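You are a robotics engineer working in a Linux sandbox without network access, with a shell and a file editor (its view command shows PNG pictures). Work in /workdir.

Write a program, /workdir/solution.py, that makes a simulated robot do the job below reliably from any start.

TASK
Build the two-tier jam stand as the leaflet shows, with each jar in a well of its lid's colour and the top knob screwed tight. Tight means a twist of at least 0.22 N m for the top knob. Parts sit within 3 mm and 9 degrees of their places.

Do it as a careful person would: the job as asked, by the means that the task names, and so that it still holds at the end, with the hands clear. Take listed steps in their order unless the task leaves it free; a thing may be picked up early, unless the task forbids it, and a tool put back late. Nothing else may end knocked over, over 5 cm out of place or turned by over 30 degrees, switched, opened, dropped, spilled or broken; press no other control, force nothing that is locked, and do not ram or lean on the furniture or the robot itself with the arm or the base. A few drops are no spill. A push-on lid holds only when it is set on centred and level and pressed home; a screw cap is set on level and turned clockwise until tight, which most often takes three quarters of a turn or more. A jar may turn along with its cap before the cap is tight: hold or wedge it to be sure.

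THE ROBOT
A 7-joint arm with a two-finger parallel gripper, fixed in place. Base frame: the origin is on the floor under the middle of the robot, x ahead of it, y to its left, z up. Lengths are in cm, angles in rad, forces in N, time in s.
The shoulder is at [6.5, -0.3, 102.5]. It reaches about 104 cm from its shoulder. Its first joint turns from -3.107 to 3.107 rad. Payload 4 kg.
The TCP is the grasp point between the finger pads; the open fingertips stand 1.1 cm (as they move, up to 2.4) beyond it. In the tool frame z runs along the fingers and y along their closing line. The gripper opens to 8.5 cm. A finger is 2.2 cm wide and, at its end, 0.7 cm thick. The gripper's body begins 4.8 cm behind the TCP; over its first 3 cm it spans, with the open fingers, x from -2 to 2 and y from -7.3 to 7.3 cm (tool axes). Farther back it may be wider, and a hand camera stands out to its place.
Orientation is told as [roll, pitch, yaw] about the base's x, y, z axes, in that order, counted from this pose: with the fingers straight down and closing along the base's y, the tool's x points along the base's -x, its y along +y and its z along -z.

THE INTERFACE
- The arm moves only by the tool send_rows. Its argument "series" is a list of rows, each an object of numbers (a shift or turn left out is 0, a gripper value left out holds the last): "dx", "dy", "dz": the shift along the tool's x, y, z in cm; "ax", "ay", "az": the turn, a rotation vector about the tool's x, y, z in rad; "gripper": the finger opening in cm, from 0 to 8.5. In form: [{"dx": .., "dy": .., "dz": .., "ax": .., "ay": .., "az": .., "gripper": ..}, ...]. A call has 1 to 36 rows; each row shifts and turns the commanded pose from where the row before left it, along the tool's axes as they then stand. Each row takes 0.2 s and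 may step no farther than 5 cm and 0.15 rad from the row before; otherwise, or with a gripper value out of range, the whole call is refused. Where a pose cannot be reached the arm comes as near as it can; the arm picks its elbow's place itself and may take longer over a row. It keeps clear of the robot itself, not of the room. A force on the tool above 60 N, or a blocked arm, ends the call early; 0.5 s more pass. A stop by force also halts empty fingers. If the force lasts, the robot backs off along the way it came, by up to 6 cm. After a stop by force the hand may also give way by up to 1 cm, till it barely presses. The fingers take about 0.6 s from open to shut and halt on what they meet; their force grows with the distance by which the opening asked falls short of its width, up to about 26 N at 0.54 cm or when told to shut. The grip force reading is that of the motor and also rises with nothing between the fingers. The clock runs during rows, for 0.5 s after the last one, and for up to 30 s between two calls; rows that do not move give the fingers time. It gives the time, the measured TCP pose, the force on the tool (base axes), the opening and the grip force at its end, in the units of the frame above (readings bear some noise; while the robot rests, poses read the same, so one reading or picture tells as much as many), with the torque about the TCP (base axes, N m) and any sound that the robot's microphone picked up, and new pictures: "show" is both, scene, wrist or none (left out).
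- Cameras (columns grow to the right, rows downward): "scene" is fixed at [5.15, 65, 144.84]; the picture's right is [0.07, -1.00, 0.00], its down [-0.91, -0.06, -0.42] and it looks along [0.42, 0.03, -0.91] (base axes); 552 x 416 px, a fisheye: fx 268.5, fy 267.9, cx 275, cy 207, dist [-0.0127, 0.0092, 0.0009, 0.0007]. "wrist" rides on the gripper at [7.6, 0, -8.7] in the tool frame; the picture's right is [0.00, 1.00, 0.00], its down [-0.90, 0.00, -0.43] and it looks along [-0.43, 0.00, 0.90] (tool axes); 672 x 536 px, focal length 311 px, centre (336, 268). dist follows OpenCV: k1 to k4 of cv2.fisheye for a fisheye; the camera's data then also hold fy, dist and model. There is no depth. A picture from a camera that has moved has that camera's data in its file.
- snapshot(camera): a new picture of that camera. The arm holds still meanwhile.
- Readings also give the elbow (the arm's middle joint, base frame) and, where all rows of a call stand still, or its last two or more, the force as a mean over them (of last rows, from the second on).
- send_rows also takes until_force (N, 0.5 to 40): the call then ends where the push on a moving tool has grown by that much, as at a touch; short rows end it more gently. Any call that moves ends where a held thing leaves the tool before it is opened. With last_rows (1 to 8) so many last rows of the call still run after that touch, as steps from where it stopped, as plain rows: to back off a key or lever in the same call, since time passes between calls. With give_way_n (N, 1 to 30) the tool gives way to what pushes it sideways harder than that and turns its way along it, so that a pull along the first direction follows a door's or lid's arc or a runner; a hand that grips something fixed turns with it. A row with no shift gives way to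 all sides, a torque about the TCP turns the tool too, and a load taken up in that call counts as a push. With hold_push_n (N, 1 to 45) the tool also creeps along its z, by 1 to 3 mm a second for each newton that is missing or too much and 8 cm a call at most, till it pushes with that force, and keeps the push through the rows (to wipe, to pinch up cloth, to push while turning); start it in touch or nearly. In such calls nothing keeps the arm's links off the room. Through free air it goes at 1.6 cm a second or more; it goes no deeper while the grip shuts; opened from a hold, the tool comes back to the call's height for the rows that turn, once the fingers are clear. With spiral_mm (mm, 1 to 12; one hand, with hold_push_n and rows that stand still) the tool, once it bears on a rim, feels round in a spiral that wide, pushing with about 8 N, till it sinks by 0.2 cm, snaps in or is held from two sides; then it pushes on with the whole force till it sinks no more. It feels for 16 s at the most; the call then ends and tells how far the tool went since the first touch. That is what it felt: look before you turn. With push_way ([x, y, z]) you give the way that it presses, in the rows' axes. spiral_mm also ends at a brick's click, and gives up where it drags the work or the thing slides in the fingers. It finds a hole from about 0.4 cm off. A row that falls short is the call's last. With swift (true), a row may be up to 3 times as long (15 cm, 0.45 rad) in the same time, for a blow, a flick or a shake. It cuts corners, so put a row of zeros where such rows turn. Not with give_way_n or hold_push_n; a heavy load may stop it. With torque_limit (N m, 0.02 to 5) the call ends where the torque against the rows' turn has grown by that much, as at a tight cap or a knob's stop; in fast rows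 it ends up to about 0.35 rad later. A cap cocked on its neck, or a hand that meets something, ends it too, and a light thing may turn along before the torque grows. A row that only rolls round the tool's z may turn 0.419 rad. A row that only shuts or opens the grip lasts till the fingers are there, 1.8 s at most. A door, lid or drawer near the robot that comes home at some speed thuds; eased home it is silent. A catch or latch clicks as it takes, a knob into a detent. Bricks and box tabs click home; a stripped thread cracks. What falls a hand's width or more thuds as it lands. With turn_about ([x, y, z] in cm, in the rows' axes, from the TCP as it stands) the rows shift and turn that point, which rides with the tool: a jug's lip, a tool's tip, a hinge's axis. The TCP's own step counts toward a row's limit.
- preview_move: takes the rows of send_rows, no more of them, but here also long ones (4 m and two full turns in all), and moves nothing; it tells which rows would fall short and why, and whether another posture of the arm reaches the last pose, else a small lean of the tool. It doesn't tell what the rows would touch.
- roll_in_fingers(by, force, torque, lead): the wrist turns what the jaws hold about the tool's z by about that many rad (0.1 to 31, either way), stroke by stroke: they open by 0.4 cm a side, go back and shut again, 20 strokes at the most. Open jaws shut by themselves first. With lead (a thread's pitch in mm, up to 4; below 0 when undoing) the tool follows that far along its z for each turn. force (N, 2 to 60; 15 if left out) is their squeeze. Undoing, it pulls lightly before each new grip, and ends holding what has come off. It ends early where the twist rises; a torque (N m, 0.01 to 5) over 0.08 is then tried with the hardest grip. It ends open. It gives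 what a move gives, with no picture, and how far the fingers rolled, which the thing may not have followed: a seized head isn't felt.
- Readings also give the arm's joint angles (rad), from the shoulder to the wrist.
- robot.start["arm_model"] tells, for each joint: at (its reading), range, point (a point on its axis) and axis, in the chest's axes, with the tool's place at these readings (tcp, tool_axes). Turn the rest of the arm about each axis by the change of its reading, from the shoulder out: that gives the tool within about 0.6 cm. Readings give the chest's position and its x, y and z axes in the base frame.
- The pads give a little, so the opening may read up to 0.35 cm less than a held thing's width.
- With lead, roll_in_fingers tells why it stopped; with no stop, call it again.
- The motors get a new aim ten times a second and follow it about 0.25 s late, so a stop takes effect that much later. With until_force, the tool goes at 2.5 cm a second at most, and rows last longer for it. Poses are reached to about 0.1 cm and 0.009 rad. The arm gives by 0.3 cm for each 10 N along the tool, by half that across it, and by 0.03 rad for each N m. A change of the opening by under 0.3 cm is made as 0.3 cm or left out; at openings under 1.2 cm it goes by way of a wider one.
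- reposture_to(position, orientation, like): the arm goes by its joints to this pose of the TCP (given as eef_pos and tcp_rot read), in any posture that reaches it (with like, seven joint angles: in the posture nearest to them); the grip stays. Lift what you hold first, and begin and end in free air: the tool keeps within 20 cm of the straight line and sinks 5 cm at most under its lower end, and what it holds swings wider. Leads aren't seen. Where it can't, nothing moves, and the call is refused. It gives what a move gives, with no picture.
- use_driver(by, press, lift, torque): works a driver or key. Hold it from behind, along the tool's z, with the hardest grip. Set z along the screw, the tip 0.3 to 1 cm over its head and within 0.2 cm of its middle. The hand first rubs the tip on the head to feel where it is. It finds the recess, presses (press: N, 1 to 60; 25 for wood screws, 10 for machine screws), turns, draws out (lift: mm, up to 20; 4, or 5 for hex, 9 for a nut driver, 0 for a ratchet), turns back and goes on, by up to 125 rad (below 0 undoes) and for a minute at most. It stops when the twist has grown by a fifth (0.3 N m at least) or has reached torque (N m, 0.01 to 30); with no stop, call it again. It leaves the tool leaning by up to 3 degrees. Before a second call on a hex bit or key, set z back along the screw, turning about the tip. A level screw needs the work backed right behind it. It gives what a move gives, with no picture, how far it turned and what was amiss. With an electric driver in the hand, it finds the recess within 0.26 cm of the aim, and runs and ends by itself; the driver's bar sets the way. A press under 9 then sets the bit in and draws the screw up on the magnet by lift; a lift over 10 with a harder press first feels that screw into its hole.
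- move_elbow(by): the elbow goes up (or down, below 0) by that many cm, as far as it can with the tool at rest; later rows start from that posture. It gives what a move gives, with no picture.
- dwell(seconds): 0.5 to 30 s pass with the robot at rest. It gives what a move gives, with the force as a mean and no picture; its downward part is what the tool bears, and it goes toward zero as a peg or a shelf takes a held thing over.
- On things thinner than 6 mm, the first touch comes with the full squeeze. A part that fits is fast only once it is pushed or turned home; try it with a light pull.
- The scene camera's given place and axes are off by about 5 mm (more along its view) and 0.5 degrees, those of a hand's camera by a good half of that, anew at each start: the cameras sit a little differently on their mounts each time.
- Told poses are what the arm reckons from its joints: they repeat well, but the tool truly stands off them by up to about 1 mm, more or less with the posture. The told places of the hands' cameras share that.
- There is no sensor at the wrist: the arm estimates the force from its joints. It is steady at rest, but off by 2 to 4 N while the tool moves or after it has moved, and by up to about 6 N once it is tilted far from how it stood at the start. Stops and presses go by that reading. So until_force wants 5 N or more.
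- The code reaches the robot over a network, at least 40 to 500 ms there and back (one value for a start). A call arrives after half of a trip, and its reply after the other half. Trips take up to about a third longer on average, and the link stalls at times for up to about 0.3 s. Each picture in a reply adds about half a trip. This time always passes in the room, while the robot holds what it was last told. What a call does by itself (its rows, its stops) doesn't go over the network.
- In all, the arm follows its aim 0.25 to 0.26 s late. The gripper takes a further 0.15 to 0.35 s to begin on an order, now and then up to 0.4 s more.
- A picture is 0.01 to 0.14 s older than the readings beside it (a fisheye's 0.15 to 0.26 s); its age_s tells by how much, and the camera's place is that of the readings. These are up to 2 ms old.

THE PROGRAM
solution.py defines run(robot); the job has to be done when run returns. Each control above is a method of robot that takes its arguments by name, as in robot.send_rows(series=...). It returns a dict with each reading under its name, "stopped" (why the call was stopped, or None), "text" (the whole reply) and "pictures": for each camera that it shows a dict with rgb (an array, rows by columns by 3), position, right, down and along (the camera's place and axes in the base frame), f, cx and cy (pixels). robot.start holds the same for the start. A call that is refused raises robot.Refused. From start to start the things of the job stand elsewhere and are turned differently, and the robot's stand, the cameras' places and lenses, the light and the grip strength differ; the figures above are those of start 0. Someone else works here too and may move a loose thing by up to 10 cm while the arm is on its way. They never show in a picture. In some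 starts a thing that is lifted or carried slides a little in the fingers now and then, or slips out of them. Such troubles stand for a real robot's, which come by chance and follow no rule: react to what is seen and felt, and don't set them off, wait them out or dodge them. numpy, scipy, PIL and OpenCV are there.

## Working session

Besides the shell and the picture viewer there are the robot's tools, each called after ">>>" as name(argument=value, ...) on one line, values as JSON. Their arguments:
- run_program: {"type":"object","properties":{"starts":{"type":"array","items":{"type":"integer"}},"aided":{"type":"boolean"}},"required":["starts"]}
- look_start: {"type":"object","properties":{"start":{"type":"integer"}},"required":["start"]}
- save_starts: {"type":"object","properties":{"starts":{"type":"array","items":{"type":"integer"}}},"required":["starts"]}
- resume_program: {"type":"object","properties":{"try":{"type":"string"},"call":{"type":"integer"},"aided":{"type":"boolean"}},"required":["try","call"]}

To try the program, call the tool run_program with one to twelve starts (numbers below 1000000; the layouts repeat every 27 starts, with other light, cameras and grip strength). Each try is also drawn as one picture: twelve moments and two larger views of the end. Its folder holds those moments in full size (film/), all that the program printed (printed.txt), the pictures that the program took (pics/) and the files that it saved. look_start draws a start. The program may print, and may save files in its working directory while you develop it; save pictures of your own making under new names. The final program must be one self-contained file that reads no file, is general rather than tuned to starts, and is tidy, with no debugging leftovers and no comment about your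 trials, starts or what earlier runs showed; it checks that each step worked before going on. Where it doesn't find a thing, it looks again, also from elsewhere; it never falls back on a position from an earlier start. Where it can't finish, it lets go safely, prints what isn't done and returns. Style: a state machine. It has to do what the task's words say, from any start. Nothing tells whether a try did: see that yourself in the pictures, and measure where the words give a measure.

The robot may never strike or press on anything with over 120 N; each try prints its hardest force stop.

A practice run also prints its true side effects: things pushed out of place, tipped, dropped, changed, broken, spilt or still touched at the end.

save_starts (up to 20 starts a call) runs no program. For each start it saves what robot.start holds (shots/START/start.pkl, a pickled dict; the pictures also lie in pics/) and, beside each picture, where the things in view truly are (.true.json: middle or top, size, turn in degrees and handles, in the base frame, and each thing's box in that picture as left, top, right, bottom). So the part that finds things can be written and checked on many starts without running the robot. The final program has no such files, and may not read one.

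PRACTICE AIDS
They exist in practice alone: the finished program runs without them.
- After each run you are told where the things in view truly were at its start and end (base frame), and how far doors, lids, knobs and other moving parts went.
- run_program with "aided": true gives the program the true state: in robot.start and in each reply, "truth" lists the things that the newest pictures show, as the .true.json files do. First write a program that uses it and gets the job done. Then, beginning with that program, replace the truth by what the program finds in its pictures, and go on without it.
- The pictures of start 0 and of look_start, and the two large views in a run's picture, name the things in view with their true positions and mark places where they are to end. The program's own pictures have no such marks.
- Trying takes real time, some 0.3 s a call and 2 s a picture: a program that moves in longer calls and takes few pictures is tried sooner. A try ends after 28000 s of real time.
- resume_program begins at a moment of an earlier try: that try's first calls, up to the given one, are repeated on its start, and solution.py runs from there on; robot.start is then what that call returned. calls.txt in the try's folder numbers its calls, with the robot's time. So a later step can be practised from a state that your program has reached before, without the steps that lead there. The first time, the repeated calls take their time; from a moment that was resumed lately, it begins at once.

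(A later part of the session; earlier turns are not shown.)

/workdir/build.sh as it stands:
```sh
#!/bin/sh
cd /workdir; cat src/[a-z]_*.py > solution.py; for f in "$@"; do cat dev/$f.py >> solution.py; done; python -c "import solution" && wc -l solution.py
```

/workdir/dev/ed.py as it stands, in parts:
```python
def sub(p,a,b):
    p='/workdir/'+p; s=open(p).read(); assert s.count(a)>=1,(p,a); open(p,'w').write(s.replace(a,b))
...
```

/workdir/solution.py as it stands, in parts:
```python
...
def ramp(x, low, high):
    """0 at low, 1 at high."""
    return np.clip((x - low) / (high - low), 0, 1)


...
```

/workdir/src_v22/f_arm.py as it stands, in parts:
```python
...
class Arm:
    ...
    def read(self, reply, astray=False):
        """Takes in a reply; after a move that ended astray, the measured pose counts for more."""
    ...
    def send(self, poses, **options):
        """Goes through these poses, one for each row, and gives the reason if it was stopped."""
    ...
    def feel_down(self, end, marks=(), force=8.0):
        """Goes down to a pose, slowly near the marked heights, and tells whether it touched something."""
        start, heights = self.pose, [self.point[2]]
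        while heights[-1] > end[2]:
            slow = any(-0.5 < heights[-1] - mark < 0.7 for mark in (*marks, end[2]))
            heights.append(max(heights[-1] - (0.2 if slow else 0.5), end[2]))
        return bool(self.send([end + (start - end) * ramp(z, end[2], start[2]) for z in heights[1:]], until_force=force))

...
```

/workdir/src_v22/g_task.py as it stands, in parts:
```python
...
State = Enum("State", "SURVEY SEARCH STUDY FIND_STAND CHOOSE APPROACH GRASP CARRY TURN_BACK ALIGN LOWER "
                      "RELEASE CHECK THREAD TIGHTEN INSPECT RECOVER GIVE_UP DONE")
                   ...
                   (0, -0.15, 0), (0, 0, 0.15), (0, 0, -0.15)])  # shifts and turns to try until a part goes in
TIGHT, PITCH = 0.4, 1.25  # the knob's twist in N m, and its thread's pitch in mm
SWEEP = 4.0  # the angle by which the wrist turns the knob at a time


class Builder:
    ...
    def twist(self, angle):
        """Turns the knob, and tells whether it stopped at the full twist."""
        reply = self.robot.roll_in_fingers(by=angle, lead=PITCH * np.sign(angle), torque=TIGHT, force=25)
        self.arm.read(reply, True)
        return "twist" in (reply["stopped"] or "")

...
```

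>>> run_program(starts=[39,76,66,93], aided=true)

```text
start 39: the program ran to its end; ended at 2287 s after 681 calls; force stops 0; side effects: none; picture: runs/033_start39/film.png
truly, at the start (base frame, cm): jam stand foot middle [64.8, 27.6, 84.3], turned -96.0 degrees; large tier middle [62.2, 55.5, 75.4], turned -94.0 degrees; small tier middle [62.4, -1.2, 75.4], turned -83.0 degrees; strawberry jam jar middle [35.5, -14.5, 76.1], turned 134.0 degrees; marmalade jar middle [69.9, -20.4, 76.1], turned -62.0 degrees; strawberry jam jar middle [50.7, 33.7, 76.1], turned -5.0 degrees; marmalade jar middle [50.0, 17.3, 76.1], turned -178.0 degrees; strawberry jam jar middle [66.5, 13.0, 76.1], turned -8.0 degrees; marmalade jar middle [59.4, -16.9, 76.1], turned -111.0 degrees; strawberry jam jar middle [45.2, -30.7, 76.1], turned -141.0 degrees; marmalade jar middle [38.1, 16.6, 76.1], turned 112.0 degrees; grape jelly jar middle [36.5, 7.8, 76.1], turned 161.0 degrees; grape jelly jar middle [49.8, 7.4, 76.1], turned 77.0 degrees; grape jelly jar middle [50.8, -0.9, 76.1], turned -91.0 degrees; grape jelly jar middle [44.9, -7.2, 76.1], turned -106.0 degrees; short black sleeve middle [46.3, 66.3, 75.0], turned -94.0 degrees
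truly, at the end (base frame, cm): large tier middle [59.4, 30.7, 79.4], turned -77.0 degrees; small tier middle [59.4, 30.8, 87.4], turned -75.0 degrees; strawberry jam jar middle [61.3, 22.3, 80.8], turned 179.0 degrees; marmalade jar middle [54.8, 23.4, 80.8], turned -21.0 degrees; strawberry jam jar middle [67.8, 32.7, 80.8], turned 20.0 degrees; strawberry jam jar middle [50.9, 28.7, 80.8], turned -38.0 degrees; marmalade jar middle [66.7, 26.2, 80.8], turned 104.0 degrees; grape jelly jar middle [58.1, 35.5, 88.8], turned -123.0 degrees; grape jelly jar middle [64.1, 32.0, 88.8], turned 97.0 degrees; grape jelly jar middle [60.7, 25.9, 88.8], turned -33.0 degrees; grape jelly jar middle [54.6, 29.5, 88.8], turned -71.0 degrees; green sleeve middle [59.4, 30.7, 90.5], turned 121.0 degrees; thick washer middle [59.3, 30.7, 92.6], turned -20.0 degrees; top knob middle [59.4, 30.8, 94.8], turned -63.0 degrees; jam stand leaflet middle [86.4, 26.3, 87.3], turned -90.0 degrees
The stand is built, with each jar in its well and the knob tight.
end {'study': 2, 'grasp': 22, 'lower': 22, 'inspect': 3, 'tighten': 34}

start 76: the program ran to its end; ended at 1958 s after 625 calls; force stops 0; side effects: none; picture: runs/033_start76/film.png
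truly, at the start (base frame, cm): jam stand foot middle [45.0, 42.1, 84.3], turned 41.0 degrees; large tier middle [26.2, 68.3, 75.4], turned -21.0 degrees; small tier middle [68.8, 36.6, 75.4], turned 43.0 degrees; strawberry jam jar middle [70.1, 11.2, 76.1], turned -179.0 degrees; marmalade jar middle [48.6, 14.7, 76.1], turned -100.0 degrees; strawberry jam jar middle [54.1, 32.5, 76.1], turned -173.0 degrees; marmalade jar middle [43.5, 21.5, 76.1], turned -43.0 degrees; strawberry jam jar middle [60.1, 53.5, 76.1], turned 161.0 degrees; marmalade jar middle [55.7, 21.6, 76.1], turned 57.0 degrees; strawberry jam jar middle [62.0, 8.0, 76.1], turned -40.0 degrees; marmalade jar middle [80.0, 5.5, 76.1], turned -4.0 degrees; grape jelly jar middle [28.9, 36.1, 76.1], turned 114.0 degrees; grape jelly jar middle [76.9, 18.9, 76.1], turned 108.0 degrees; grape jelly jar middle [65.0, 1.2, 76.1], turned 14.0 degrees; grape jelly jar middle [59.0, 14.5, 76.1], turned -24.0 degrees; short black sleeve middle [38.5, 52.9, 75.0], turned -138.0 degrees
truly, at the end (base frame, cm): large tier middle [51.1, 45.6, 79.4], turned -47.0 degrees; small tier middle [51.1, 45.6, 87.4], turned 133.0 degrees; strawberry jam jar middle [44.7, 39.6, 80.8], turned -114.0 degrees; marmalade jar middle [42.5, 45.9, 80.8], turned -70.0 degrees; strawberry jam jar middle [57.5, 51.5, 80.8], turned 153.0 degrees; marmalade jar middle [59.7, 45.2, 80.8], turned -53.0 degrees; strawberry jam jar middle [45.2, 52.0, 80.8], turned 138.0 degrees; marmalade jar middle [51.5, 54.3, 80.8], turned 53.0 degrees; strawberry jam jar middle [56.9, 39.2, 80.8], turned 19.0 degrees; marmalade jar middle [50.7, 37.0, 80.8], turned 30.0 degrees; grape jelly jar middle [54.8, 49.0, 88.8], turned 102.0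 degrees; grape jelly jar middle [54.5, 41.9, 88.8], turned 162.0 degrees; grape jelly jar middle [47.5, 42.2, 88.8], turned 57.0 degrees; grape jelly jar middle [47.7, 49.2, 88.8], turned 40.0 degrees; green sleeve middle [51.0, 45.6, 90.5], turned 168.0 degrees; thick washer middle [51.1, 45.5, 92.6], turned -42.0 degrees
CARRY: stopped in row 11: the held thing left the tool; the commanded pose is now the measured one
The top knob has slipped out of the fingers.
The stand is built, with each jar in its well and the knob tight.
end {'search': 2, 'study': 2, 'find_stand': 1, 'grasp': 23, 'lower': 22, 'recover': 1, 'inspect': 3, 'tighten': 12}

start 66: the program ran to its end; ended at 1514 s after 583 calls; force stops 0; side effects: none; picture: runs/033_start66/film.png
truly, at the start (base frame, cm): jam stand foot middle [64.8, 27.6, 84.3], turned -96.0 degrees; large tier middle [62.2, 55.5, 75.4], turned -94.0 degrees; small tier middle [62.4, -1.2, 75.4], turned -83.0 degrees; strawberry jam jar middle [35.5, -14.5, 76.1], turned 134.0 degrees; marmalade jar middle [69.9, -20.4, 76.1], turned -62.0 degrees; strawberry jam jar middle [50.7, 33.7, 76.1], turned -5.0 degrees; marmalade jar middle [50.0, 17.3, 76.1], turned -178.0 degrees; strawberry jam jar middle [66.5, 13.0, 76.1], turned -8.0 degrees; marmalade jar middle [59.4, -16.9, 76.1], turned -111.0 degrees; strawberry jam jar middle [45.2, -30.7, 76.1], turned -141.0 degrees; marmalade jar middle [38.1, 16.6, 76.1], turned 112.0 degrees; grape jelly jar middle [36.5, 7.8, 76.1], turned 161.0 degrees; grape jelly jar middle [49.8, 7.4, 76.1], turned 77.0 degrees; grape jelly jar middle [50.8, -0.9, 76.1], turned -91.0 degrees; grape jelly jar middle [44.9, -7.2, 76.1], turned -106.0 degrees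; short black sleeve middle [46.3, 66.3, 75.0], turned -94.0 degrees
truly, at the end (base frame, cm): large tier middle [59.0, 30.6, 79.4], turned -75.0 degrees; small tier middle [59.0, 30.6, 87.4], turned -74.0 degrees; strawberry jam jar middle [61.2, 22.1, 80.8], turned -180.0 degrees; marmalade jar middle [54.6, 23.0, 80.8], turned -18.0 degrees; strawberry jam jar middle [56.8, 38.9, 80.8], turned -18.0 degrees; marmalade jar middle [63.4, 38.0, 80.8], turned 164.0 degrees; strawberry jam jar middle [67.4, 32.8, 80.8], turned -50.0 degrees; marmalade jar middle [51.5, 34.9, 80.8], turned -57.0 degrees; strawberry jam jar middle [50.6, 28.3, 80.8], turned -41.0 degrees; marmalade jar middle [66.5, 26.1, 80.8], turned 122.0 degrees; grape jelly jar middle [57.7, 35.3, 88.8], turned -120.0 degrees; grape jelly jar middle [63.8, 31.9, 88.8], turned 94.0 degrees; grape jelly jar middle [60.5, 25.8, 88.8], turned -33.0 degrees; grape jelly jar middle [54.2, 29.2, 88.8], turned -65.0 degrees; green sleeve middle [59.1, 30.6, 90.5], turned 168.0 degrees; thick washer middle [59.0, 30.5, 92.6], turned -17.0 degrees
The stand is built, with each jar in its well and the knob tight.
end {'study': 2, 'grasp': 22, 'lower': 22, 'inspect': 3, 'tighten': 12}

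start 93: the program ran to its end; ended at 1727 s after 657 calls; force stops 0; side effects: none; picture: runs/033_start93/film.png
truly, at the start (base frame, cm): jam stand foot middle [64.8, 27.6, 84.3], turned -96.0 degrees; large tier middle [62.2, 55.5, 75.4], turned -94.0 degrees; small tier middle [62.4, -1.2, 75.4], turned -83.0 degrees; strawberry jam jar middle [35.5, -14.5, 76.1], turned 134.0 degrees; marmalade jar middle [69.9, -20.4, 76.1], turned -62.0 degrees; strawberry jam jar middle [50.7, 33.7, 76.1], turned -5.0 degrees; marmalade jar middle [50.0, 17.3, 76.1], turned -178.0 degrees; strawberry jam jar middle [66.5, 13.0, 76.1], turned -8.0 degrees; marmalade jar middle [59.4, -16.9, 76.1], turned -111.0 degrees; strawberry jam jar middle [45.2, -30.7, 76.1], turned -141.0 degrees; marmalade jar middle [38.1, 16.6, 76.1], turned 112.0 degrees; grape jelly jar middle [36.5, 7.8, 76.1], turned 161.0 degrees; grape jelly jar middle [49.8, 7.4, 76.1], turned 77.0 degrees; grape jelly jar middle [50.8, -0.9, 76.1], turned -91.0 degrees; grape jelly jar middle [44.9, -7.2, 76.1], turned -106.0 degrees; short black sleeve middle [46.3, 66.3, 75.0], turned -94.0 degrees
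truly, at the end (base frame, cm): large tier middle [59.2, 30.7, 79.4], turned -75.0 degrees; small tier middle [59.2, 30.7, 87.4], turned -73.0 degrees; strawberry jam jar middle [61.4, 22.3, 80.8], turned -178.0 degrees; marmalade jar middle [54.8, 23.2, 80.8], turned -18.0 degrees; strawberry jam jar middle [57.0, 39.1, 80.8], turned -18.0 degrees; marmalade jar middle [63.5, 38.2, 80.8], turned 162.0 degrees; strawberry jam jar middle [67.5, 32.9, 80.8], turned 22.0 degrees; marmalade jar middle [51.8, 35.0, 80.8], turned -57.0 degrees; strawberry jam jar middle [50.8, 28.4, 80.8], turned -42.0 degrees; marmalade jar middle [66.7, 26.3, 80.8], turned 121.0 degrees; grape jelly jar middle [57.7, 35.4, 88.8], turned -117.0 degrees; grape jelly jar middle [63.9, 32.1, 88.8], turned 96.0 degrees; grape jelly jar middle [60.6, 25.8, 88.8], turned -32.0 degrees; grape jelly jar middle [54.5, 29.1, 88.8], turned -64.0 degrees; green sleeve middle [59.2, 30.6, 90.5], turned -179.0 degrees; thick washer middle [59.2, 30.7, 92.6], turned 66.0 degrees
CARRY: stopped in row 5: the held thing left the tool; the commanded pose is now the measured one
The black sleeve has slipped out of the fingers.
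CARRY: stopped in row 14: the held thing left the tool; the commanded pose is now the measured one
The washer has slipped out of the fingers.
The stand is built, with each jar in its well and the knob tight.
end {'study': 2, 'grasp': 26, 'lower': 24, 'recover': 2, 'search': 2, 'inspect': 3, 'tighten': 12}
```

```bash
cd /workdir; cp -r runs/033_* keep/; grep -h -E "^FINAL|^END" runs/033_*/log.txt | cut -c1-120; sed -n '/JOB top knob/,$p' runs/033_start39/log.txt | grep -E "knob z|roll_in|confirms|THREAD|lowered|load|post" | sed -E 's/ F\[.*w[0-9.]+ q\[[^]]*\]//' | cut -c1-170 | head -90
```

```text
FINAL jar offsets [0.03, 0.05, 0.05, 0.07, 0.08, 0.09, 0.1, 0.11, 0.11, 0.13, 0.14, 0.16] tilts 0
END real 6200 cpu 156 {'survey': 1, 'choose': 62, 'study': 2, 'approach': 23, 'grasp': 22, 'carry': 22, 'align': 21, 'lo
FINAL jar offsets [0.02, 0.05, 0.05, 0.06, 0.08, 0.08, 0.11, 0.12, 0.12, 0.13, 0.14, 0.15] tilts 0
END real 3495 cpu 128 {'survey': 1, 'choose': 40, 'study': 2, 'approach': 23, 'grasp': 22, 'carry': 22, 'align': 21, 'lo
FINAL jar offsets [0.04, 0.04, 0.05, 0.05, 0.06, 0.06, 0.08, 0.09, 0.1, 0.14, 0.14, 0.14] tilts 0
END real 4240 cpu 162 {'survey': 1, 'choose': 41, 'search': 2, 'study': 2, 'find_stand': 1, 'approach': 23, 'grasp': 23,
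FINAL jar offsets [0.05, 0.05, 0.05, 0.06, 0.06, 0.06, 0.09, 0.1, 0.12, 0.13, 0.14, 0.16] tilts 0
END real 3868 cpu 150 {'survey': 1, 'choose': 43, 'study': 2, 'approach': 26, 'grasp': 26, 'carry': 24, 'align': 23, 'lo
    load n/a False sup 0.68 cov 0.63 slid 0.04
    post err[0.01, -0.07, 0.0] tilt 0/0.0 dyaw 2.0 sup 0.81 cov 0.25
    lowered n/a above goal 0.84 [2.1, -0.5, 1.1]
THREAD #506 t1292.6 pose[59.36, 30.76, 97.44, 0.52, 0.0] q[0.5, 0.8, -0.0, 0.9, 0.0, 1.5, 0.0]
    #512 roll_in_fingers t1318.5 pos[59.36, 30.81, 96.59] None [] fingers rolled: 3.997 | strokes: 2
    knob z 93.75 sup 0.70
    #517 roll_in_fingers t1343.3 pos[59.38, 30.73, 97.26] None [] fingers rolled: 3.997 | strokes: 2
    knob z 93.67 sup 0.65
    #522 roll_in_fingers t1368.5 pos[59.37, 30.8, 97.19] None [] fingers rolled: 3.997 | strokes: 2
    knob z 93.53 sup 0.71
    #527 roll_in_fingers t1393.6 pos[59.37, 30.76, 97.09] None [] fingers rolled: 3.997 | strokes: 2
    knob z 93.53 sup 0.67
    #532 roll_in_fingers t1418.5 pos[59.36, 30.79, 97.03] None [] fingers rolled: 3.997 | strokes: 2
    knob z 93.38 sup 0.68
    #537 roll_in_fingers t1443.4 pos[59.39, 30.77, 96.97] None [] fingers rolled: 3.997 | strokes: 2
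    knob z 93.30 sup 0.72
    #542 roll_in_fingers t1468.7 pos[59.36, 30.69, 96.9] None [] fingers rolled: 3.997 | strokes: 2
    knob z 93.22 sup 0.71
    #547 roll_in_fingers t1493.6 pos[59.37, 30.76, 96.79] None [] fingers rolled: 3.997 | strokes: 2
    knob z 93.15 sup 0.67
    #552 roll_in_fingers t1518.5 pos[59.37, 30.79, 96.72] None [] fingers rolled: 3.997 | strokes: 2
    knob z 93.15 sup 0.69
    #557 roll_in_fingers t1546.5 pos[59.39, 30.71, 96.68] None [] fingers rolled: 3.997 | strokes: 2
    knob z 93.07 sup 0.70
    #562 roll_in_fingers t1581.3 pos[59.39, 30.84, 96.67] None [] fingers rolled: 3.997 | strokes: 3
    knob z 93.07 sup 0.70
    #567 roll_in_fingers t1615.5 pos[59.35, 30.84, 96.62] None [] fingers rolled: 3.997 | strokes: 3
    knob z 93.07 sup 0.70
    #572 roll_in_fingers t1652.7 pos[59.35, 30.86, 96.65] None [] fingers rolled: 3.997 | strokes: 3
    knob z 93.07 sup 0.68
    #577 roll_in_fingers t1686.2 pos[59.39, 30.72, 96.59] None [] fingers rolled: 3.997 | strokes: 3
    knob z 93.15 sup 0.69
    #582 roll_in_fingers t1717.0 pos[59.37, 30.8, 96.77] the twist at the wrist rose to the torque asked for [] fingers rolled: 0.75 | strokes: 2 | st
    knob z 93.15 sup 0.67
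    #586 roll_in_fingers t1743.9 pos[59.37, 30.81, 96.7] None [] fingers rolled: 3.997 | strokes: 3
    knob z 93.08 sup 0.67
    #591 roll_in_fingers t1771.4 pos[59.42, 30.71, 96.74] the twist at the wrist rose to the torque asked for [] fingers rolled: 0.017 | strokes: 2 | s
    knob z 93.08 sup 0.55
    #595 roll_in_fingers t1787.4 pos[59.39, 30.7, 96.66] None [] fingers rolled: 3.997 | strokes: 2
    knob z 93.15 sup 0.67
    #600 roll_in_fingers t1823.6 pos[59.4, 30.79, 96.67] None [] fingers rolled: 3.997 | strokes: 3
    knob z 93.07 sup 0.65
    #605 roll_in_fingers t1859.0 pos[59.39, 30.83, 96.73] None [] fingers rolled: 3.997 | strokes: 3
    knob z 93.07 sup 0.68
    #610 roll_in_fingers t1894.9 pos[59.4, 30.87, 96.63] None [] fingers rolled: 3.997 | strokes: 3
    knob z 93.07 sup 0.67
    #615 roll_in_fingers t1921.4 pos[59.34, 30.78, 96.65] None [] fingers rolled: 3.997 | strokes: 2
    knob z 93.00 sup 0.69
    #620 roll_in_fingers t1956.2 pos[59.38, 30.88, 96.6] None [] fingers rolled: 3.997 | strokes: 3
    knob z 93.07 sup 0.69
    #625 roll_in_fingers t1983.3 pos[59.38, 30.77, 96.6] None [] fingers rolled: 3.997 | strokes: 2
    knob z 93.07 sup 0.71
    #630 roll_in_fingers t2011.2 pos[59.36, 30.77, 96.68] the twist at the wrist rose to the torque asked for [] fingers rolled: 0.017 | strokes: 2 | s
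    knob z 93.08 sup 0.57
    #634 roll_in_fingers t2036.2 pos[59.43, 30.72, 96.67] None [] fingers rolled: 3.997 | strokes: 3
    knob z 93.15 sup 0.71
    #639 roll_in_fingers t2074.0 pos[59.37, 30.64, 96.68] None [] fingers rolled: 3.997 | strokes: 3
    knob z 93.08 sup 0.72
    #644 roll_in_fingers t2101.3 pos[59.38, 30.76, 96.72] None [] fingers rolled: 3.997 | strokes: 2
    knob z 93.08 sup 0.71
    #649 roll_in_fingers t2129.1 pos[59.38, 30.79, 96.72] the twist at the wrist rose to the torque asked for [] fingers rolled: 0.297 | strokes: 2 | s
    knob z 93.00 sup 0.59
    #653 roll_in_fingers t2156.4 pos[59.39, 30.78, 96.57] None [] fingers rolled: 3.997 | strokes: 3
    knob z 93.15 sup 0.67
    #658 roll_in_fingers t2184.4 pos[59.41, 30.72, 96.74] the twist at the wrist rose to the torque asked for [] fingers rolled: 0.297 | strokes: 2 | s
    knob z 93.08 sup 0.62
    #662 roll_in_fingers t2201.7 pos[59.34, 30.91, 96.66] None [] fingers rolled: 3.997 | strokes: 2
    knob z 93.07 sup 0.67
    #667 roll_in_fingers t2231.2 pos[59.35, 30.87, 96.65] the twist at the wrist rose to the torque asked for [] fingers rolled: 0.663 | strokes: 2 | s
    knob z 93.08 sup 0.69
    #671 roll_in_fingers t2250.5 pos[59.43, 30.66, 96.65] the twist at the wrist rose to the torque asked for [] fingers rolled: 0.297 | strokes: 2 | s
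    knob z 93.00 sup 0.61
```

```bash
cd /workdir && for d in keep/02[5-9]* keep/03*; do g=$(grep "gripped" $d/log.txt | awk '{s+=$NF;n++} END{if(n) printf "%.1f", s/n}'); t=$(grep -c "^TIGHTEN" $d/log.txt); s3=$(grep -c "None.*strokes: 3" $d/log.txt); echo "$g ${d#keep/} t$t s3:$s3"; done | sort -n | awk '{printf "%s | ", $0}' | sed 's/_start/_/g'; echo; sed -n '/JOB top knob/,$p' runs/033_start39/log.txt | grep -E "TEXT" | cut -c1-260 | head -3;  sed -n '/JOB top knob/,$p' runs/033_start66/log.txt | grep -E "TEXT|roll_in" | tail -6 | cut -c1-260
```

```text
20.5 032_39 t0 s3:0 | 20.7 033_39 t34 s3:12 | 21.8 031_63 t0 s3:0 | 21.8 032_63 t12 s3:0 | 22.7 031_74 t16 s3:1 | 22.9 029_48 t12 s3:0 | 23.7 028_14 t0 s3:0 | 23.8 030_57 t16 s3:1 | 24.0 026_14 t0 s3:0 | 24.7 031_80 t12 s3:0 | 24.7 033_93 t12 s3:0 | 24.8 025_6 t12 s3:0 | 24.8 026_10 t14 s3:1 | 25.6 026_9 t12 s3:0 | 25.7 026_7 t0 s3:0 | 25.7 028_16 t0 s3:0 | 25.9 028_7 t0 s3:0 | 26.7 030_59 t12 s3:0 | 27.7 029_49 t12 s3:0 | 27.7 030_54 t12 s3:0 | 28.8 031_76 t0 s3:0 | 28.8 032_76 t0 s3:0 | 28.8 033_76 t12 s3:0 | 28.9 030_62 t11 s3:0 | 29.6 029_53 t12 s3:0 | 29.8 026_8 t12 s3:0 | 31.7 029_47 t12 s3:0 | 31.8 033_66 t12 s3:0 | 32.7 028_19 t0 s3:0 | 32.7 029_51 t11 s3:0 | 32.8 028_17 t12 s3:0 | 33.9 025_3 t11 s3:0 | 35.7 031_65 t11 s3:0 | 35.8 032_31 t0 s3:0 | 36.7 029_50 t11 s3:0 | 36.8 028_18 t11 s3:0 | 36.8 029_52 t0 s3:0 | 37.7 030_52 t11 s3:0 | 38.5 026_12 t0 s3:0 | 38.6 026_13 t11 s3:0 | 38.7 028_15 t12 s3:0 | 38.8 028_12 t11 s3:0 | 39.5 029_28 t11 s3:0 | 39.5 031_64 t11 s3:1 | 39.8 025_4 t11 s3:0 | 39.8 030_28 t11 s3:0 | 39.8 030_64 t41 s3:2 | 40.7 031_60 t11 s3:0 | 40.8 031_77 t11 s3:0 | 41.7 026_11 t11 s3:0 | 43.6 025_5 t11 s3:0 | 43.6 030_67 t11 s3:0 | 
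    TEXT fingers rolled: 0.75 | strokes: 2 | stopped: the twist at the wrist rose to the torque asked for
    TEXT fingers rolled: 0.017 | strokes: 2 | stopped: the twist at the wrist rose to the torque asked for
    TEXT fingers rolled: 0.017 | strokes: 2 | stopped: the twist at the wrist rose to the torque asked for
    #559 roll_in_fingers t1413.5 pos[59.02, 30.56, 96.78] F[0.6, -2.3, 3.0] M[0.3, 0.08, -0.04] w5.04 q[0.7, 0.8, 0.3, 0.9, -0.2, 1.5, -1.9] None [] fingers rolled: 3.997 | strokes: 2
    #564 roll_in_fingers t1438.3 pos[59.03, 30.59, 96.68] F[0.4, -0.9, 1.0] M[0.19, 0.05, -0.02] w4.91 q[0.7, 0.8, 0.3, 0.9, -0.2, 1.5, -1.9] None [] fingers rolled: 3.997 | strokes: 2
    TEXT fingers rolled: 0.017 | strokes: 2 | stopped: the twist at the wrist rose to the torque asked for
    #569 roll_in_fingers t1463.8 pos[58.98, 30.6, 96.64] F[-0.1, -0.5, 2.2] M[0.05, -0.03, -0.04] w5.04 q[0.3, 0.8, -0.5, 0.9, 0.4, 1.5, 1.8] the twist at the wrist rose to the torque asked for [] fingers rolled: 0.017 | strokes: 2 | s
    TEXT fingers rolled: 0.017 | strokes: 2 | stopped: the twist at the wrist rose to the torque asked for
    #573 roll_in_fingers t1479.2 pos[59.06, 30.56, 96.75] F[0.4, 0.2, 1.9] M[-0.02, 0.01, -0.16] w5.04 q[0.3, 0.8, -0.5, 0.9, 0.4, 1.5, 1.7] the twist at the wrist rose to the torque asked for [] fingers rolled: 0.017 | strokes: 2 | s
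```

```bash
cd /workdir && ./build.sh >/dev/null; sed -n 1889p solution.py; cat > /tmp/e4.py <<'E'
exec(open('/workdir/dev/ed.py').read())
G='src/g_task.py'
sub(G,'''TIGHT, PITCH = 0.4, 1.25  # the knob's twist in N m, and its thread's pitch in mm
SWEEP = 4.0  # the angle by which the wrist turns the knob at a time
''','''TIGHT, TIGHT_ENOUGH = 0.4, 0.3  # the knob's twist in N m; the lesser one is for pads that slip at the greater
PITCH = 1.25  # of the knob's thread, in mm
SWEEP, WHOLE_THREAD = 4.0, 50.0  # the angles by which the wrist turns the knob at a time, and at most in all
''')
sub(G,'''        reply = self.robot.roll_in_fingers(by=angle, lead=PITCH * np.sign(angle), torque=TIGHT, force=25)
''','''        torque = TIGHT if self.visits[State.TIGHTEN] * SWEEP < WHOLE_THREAD else TIGHT_ENOUGH
        reply = self.robot.roll_in_fingers(by=angle, lead=PITCH * np.sign(angle), torque=torque, force=25)
''')
sub(G,'''SWEEP, WHOLE_THREAD = 4.0, 50.0  # the angles by which the wrist turns the knob at a time, and at most in all
''','''SWEEP = 4.0  # the angle by which the wrist turns the knob at a time
WHOLE_THREAD = 50.0  # if the wrist turns farther than this in all, the pads are slipping
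''')
sub('src/f_arm.py','''        return bool(self.send([end + (start - end) * ramp(z, end[2], start[2]) for z in heights[1:]], until_force=force))''','''        path = [end + (start - end) * ramp(z, end[2], start[2]) for z in heights[1:]]
        return bool(self.send(path, until_force=force))''')
E
python /tmp/e4.py; ./build.sh; awk 'length>120{print FILENAME": "FNR}' solution.py; W=170 dev/ev.sh 033_start76 033_start93 033_start66 033_start39 | grep -v "^END\|^FINAL" | head -50
```

```text
        return bool(self.send([end + (start - end) * ramp(z, end[2], start[2]) for z in heights[1:]], until_force=force))
2406 solution.py
=== 033_start76
 SURVEY #0 mount [0.3796, 0.1707, -0.4808, -0.0028, 0.0015, -0.0017] missing {'washer': 1} low []
 STUDY #53 stand False foot sup -0.00 cov 1.00 err[-6.06, -3.52, 0.0] tilt 0/0.0 dyaw -43.0
 STUDY #53 find_stand True err[0.03, -0.07, 0.0] tilt 0/0.0 dyaw -43.0
1 red jar aside t0.45 SLID load err[-0.01, -0.02, -0.07] tilt 1/0.5 True sup 0.85 cov 0.57 slid 1.18
2 top knob aside t0.45 CARRY #100 #101 send_rows t367.5 pos[52.52, 58.41, 95.01] F[-0.3, 0.3, -1.6] M[0.07, -0.08, -0.13] w2.29 q[0.9, 0.8, -0.0, 1.0, 0.0, 0.8, -0.0] sto
2 top knob aside t0.45 CARRY #100 truth of load n/a load at [52.8, 58.8, 91.1]
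23 top knob t0.00 CHOOSE #624 END real 4240 cpu 162 {'survey': 1, 'choose': 41, 'search': 2, 'study': 2, 'find_stand': 1, 'approach': 23, 'grasp': 23, 'carry': 22, 'align
=== 033_start93
4 black sleeve t0.93 CARRY #105 #106 send_rows t264.6 pos[45.5, 65.17, 82.18] F[-4.1, -0.2, -2.1] M[0.32, -0.58, -0.38] w0.0 q[1.5, 1.0, 0.5, 1.6, -0.1, -0.2, -0.5] stopp
4 black sleeve t0.93 CARRY #105 truth of load err[-0.42, -3.59, 5.15] tilt 84/0.0 load at [46.3, 65.9, 79.5]
4 pic 31 ODD [('black sleeve', [46.8, 69.8, 75.2], 90)]
7 black sleeve t1.05 CHECK #176 confirms False black sleeve err[-0.3, -0.14, 0.0] tilt 0/0.0 sup 0.11 cov 0.17
21 purple jar t0.15 SLID load err[-0.05, -0.08, -0.12] tilt 0/0.8 True sup 0.87 cov 0.63 slid 1.09
22 purple jar t0.15 SLID load err[-0.05, -0.16, -0.09] tilt 1/0.5 True sup 0.81 cov 0.69 slid 1.27
24 washer from[38.3, t0.45 CARRY #539 #541 send_rows t1294.3 pos[54.6, 28.6, 98.1] F[-1.1, 1.5, -2.3] M[0.08, -0.44, -0.18] w2.04 q[0.6, 0.4, 0.1, 1.7, -0.0, 0.6, 0.0] st
24 washer from[38.3, t0.45 CARRY #539 truth of load n/a load at [55.1, 28.9, 95.4]
=== 033_start66
=== 033_start39
2 brass sleeve aside t0.30 SLID load err[0.02, -0.1, -0.15] tilt 0/0.1 True sup 0.54 cov 0.69 slid 1.20
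19 purple jar t0.15 SLID load err[-0.01, -0.04, -0.02] tilt 1/0.7 True sup 0.92 cov 0.61 slid 0.66
```

```bash
cd /workdir && ./build.sh && cp -r src src_v23 && cp solution.py keep/solution_v23.py && grep -c "_log\|hook" solution.py; md5sum solution.py
```

```text
2406 solution.py
0
35b095d09f3dd62c03a2aff7cdcd0311  solution.py
```

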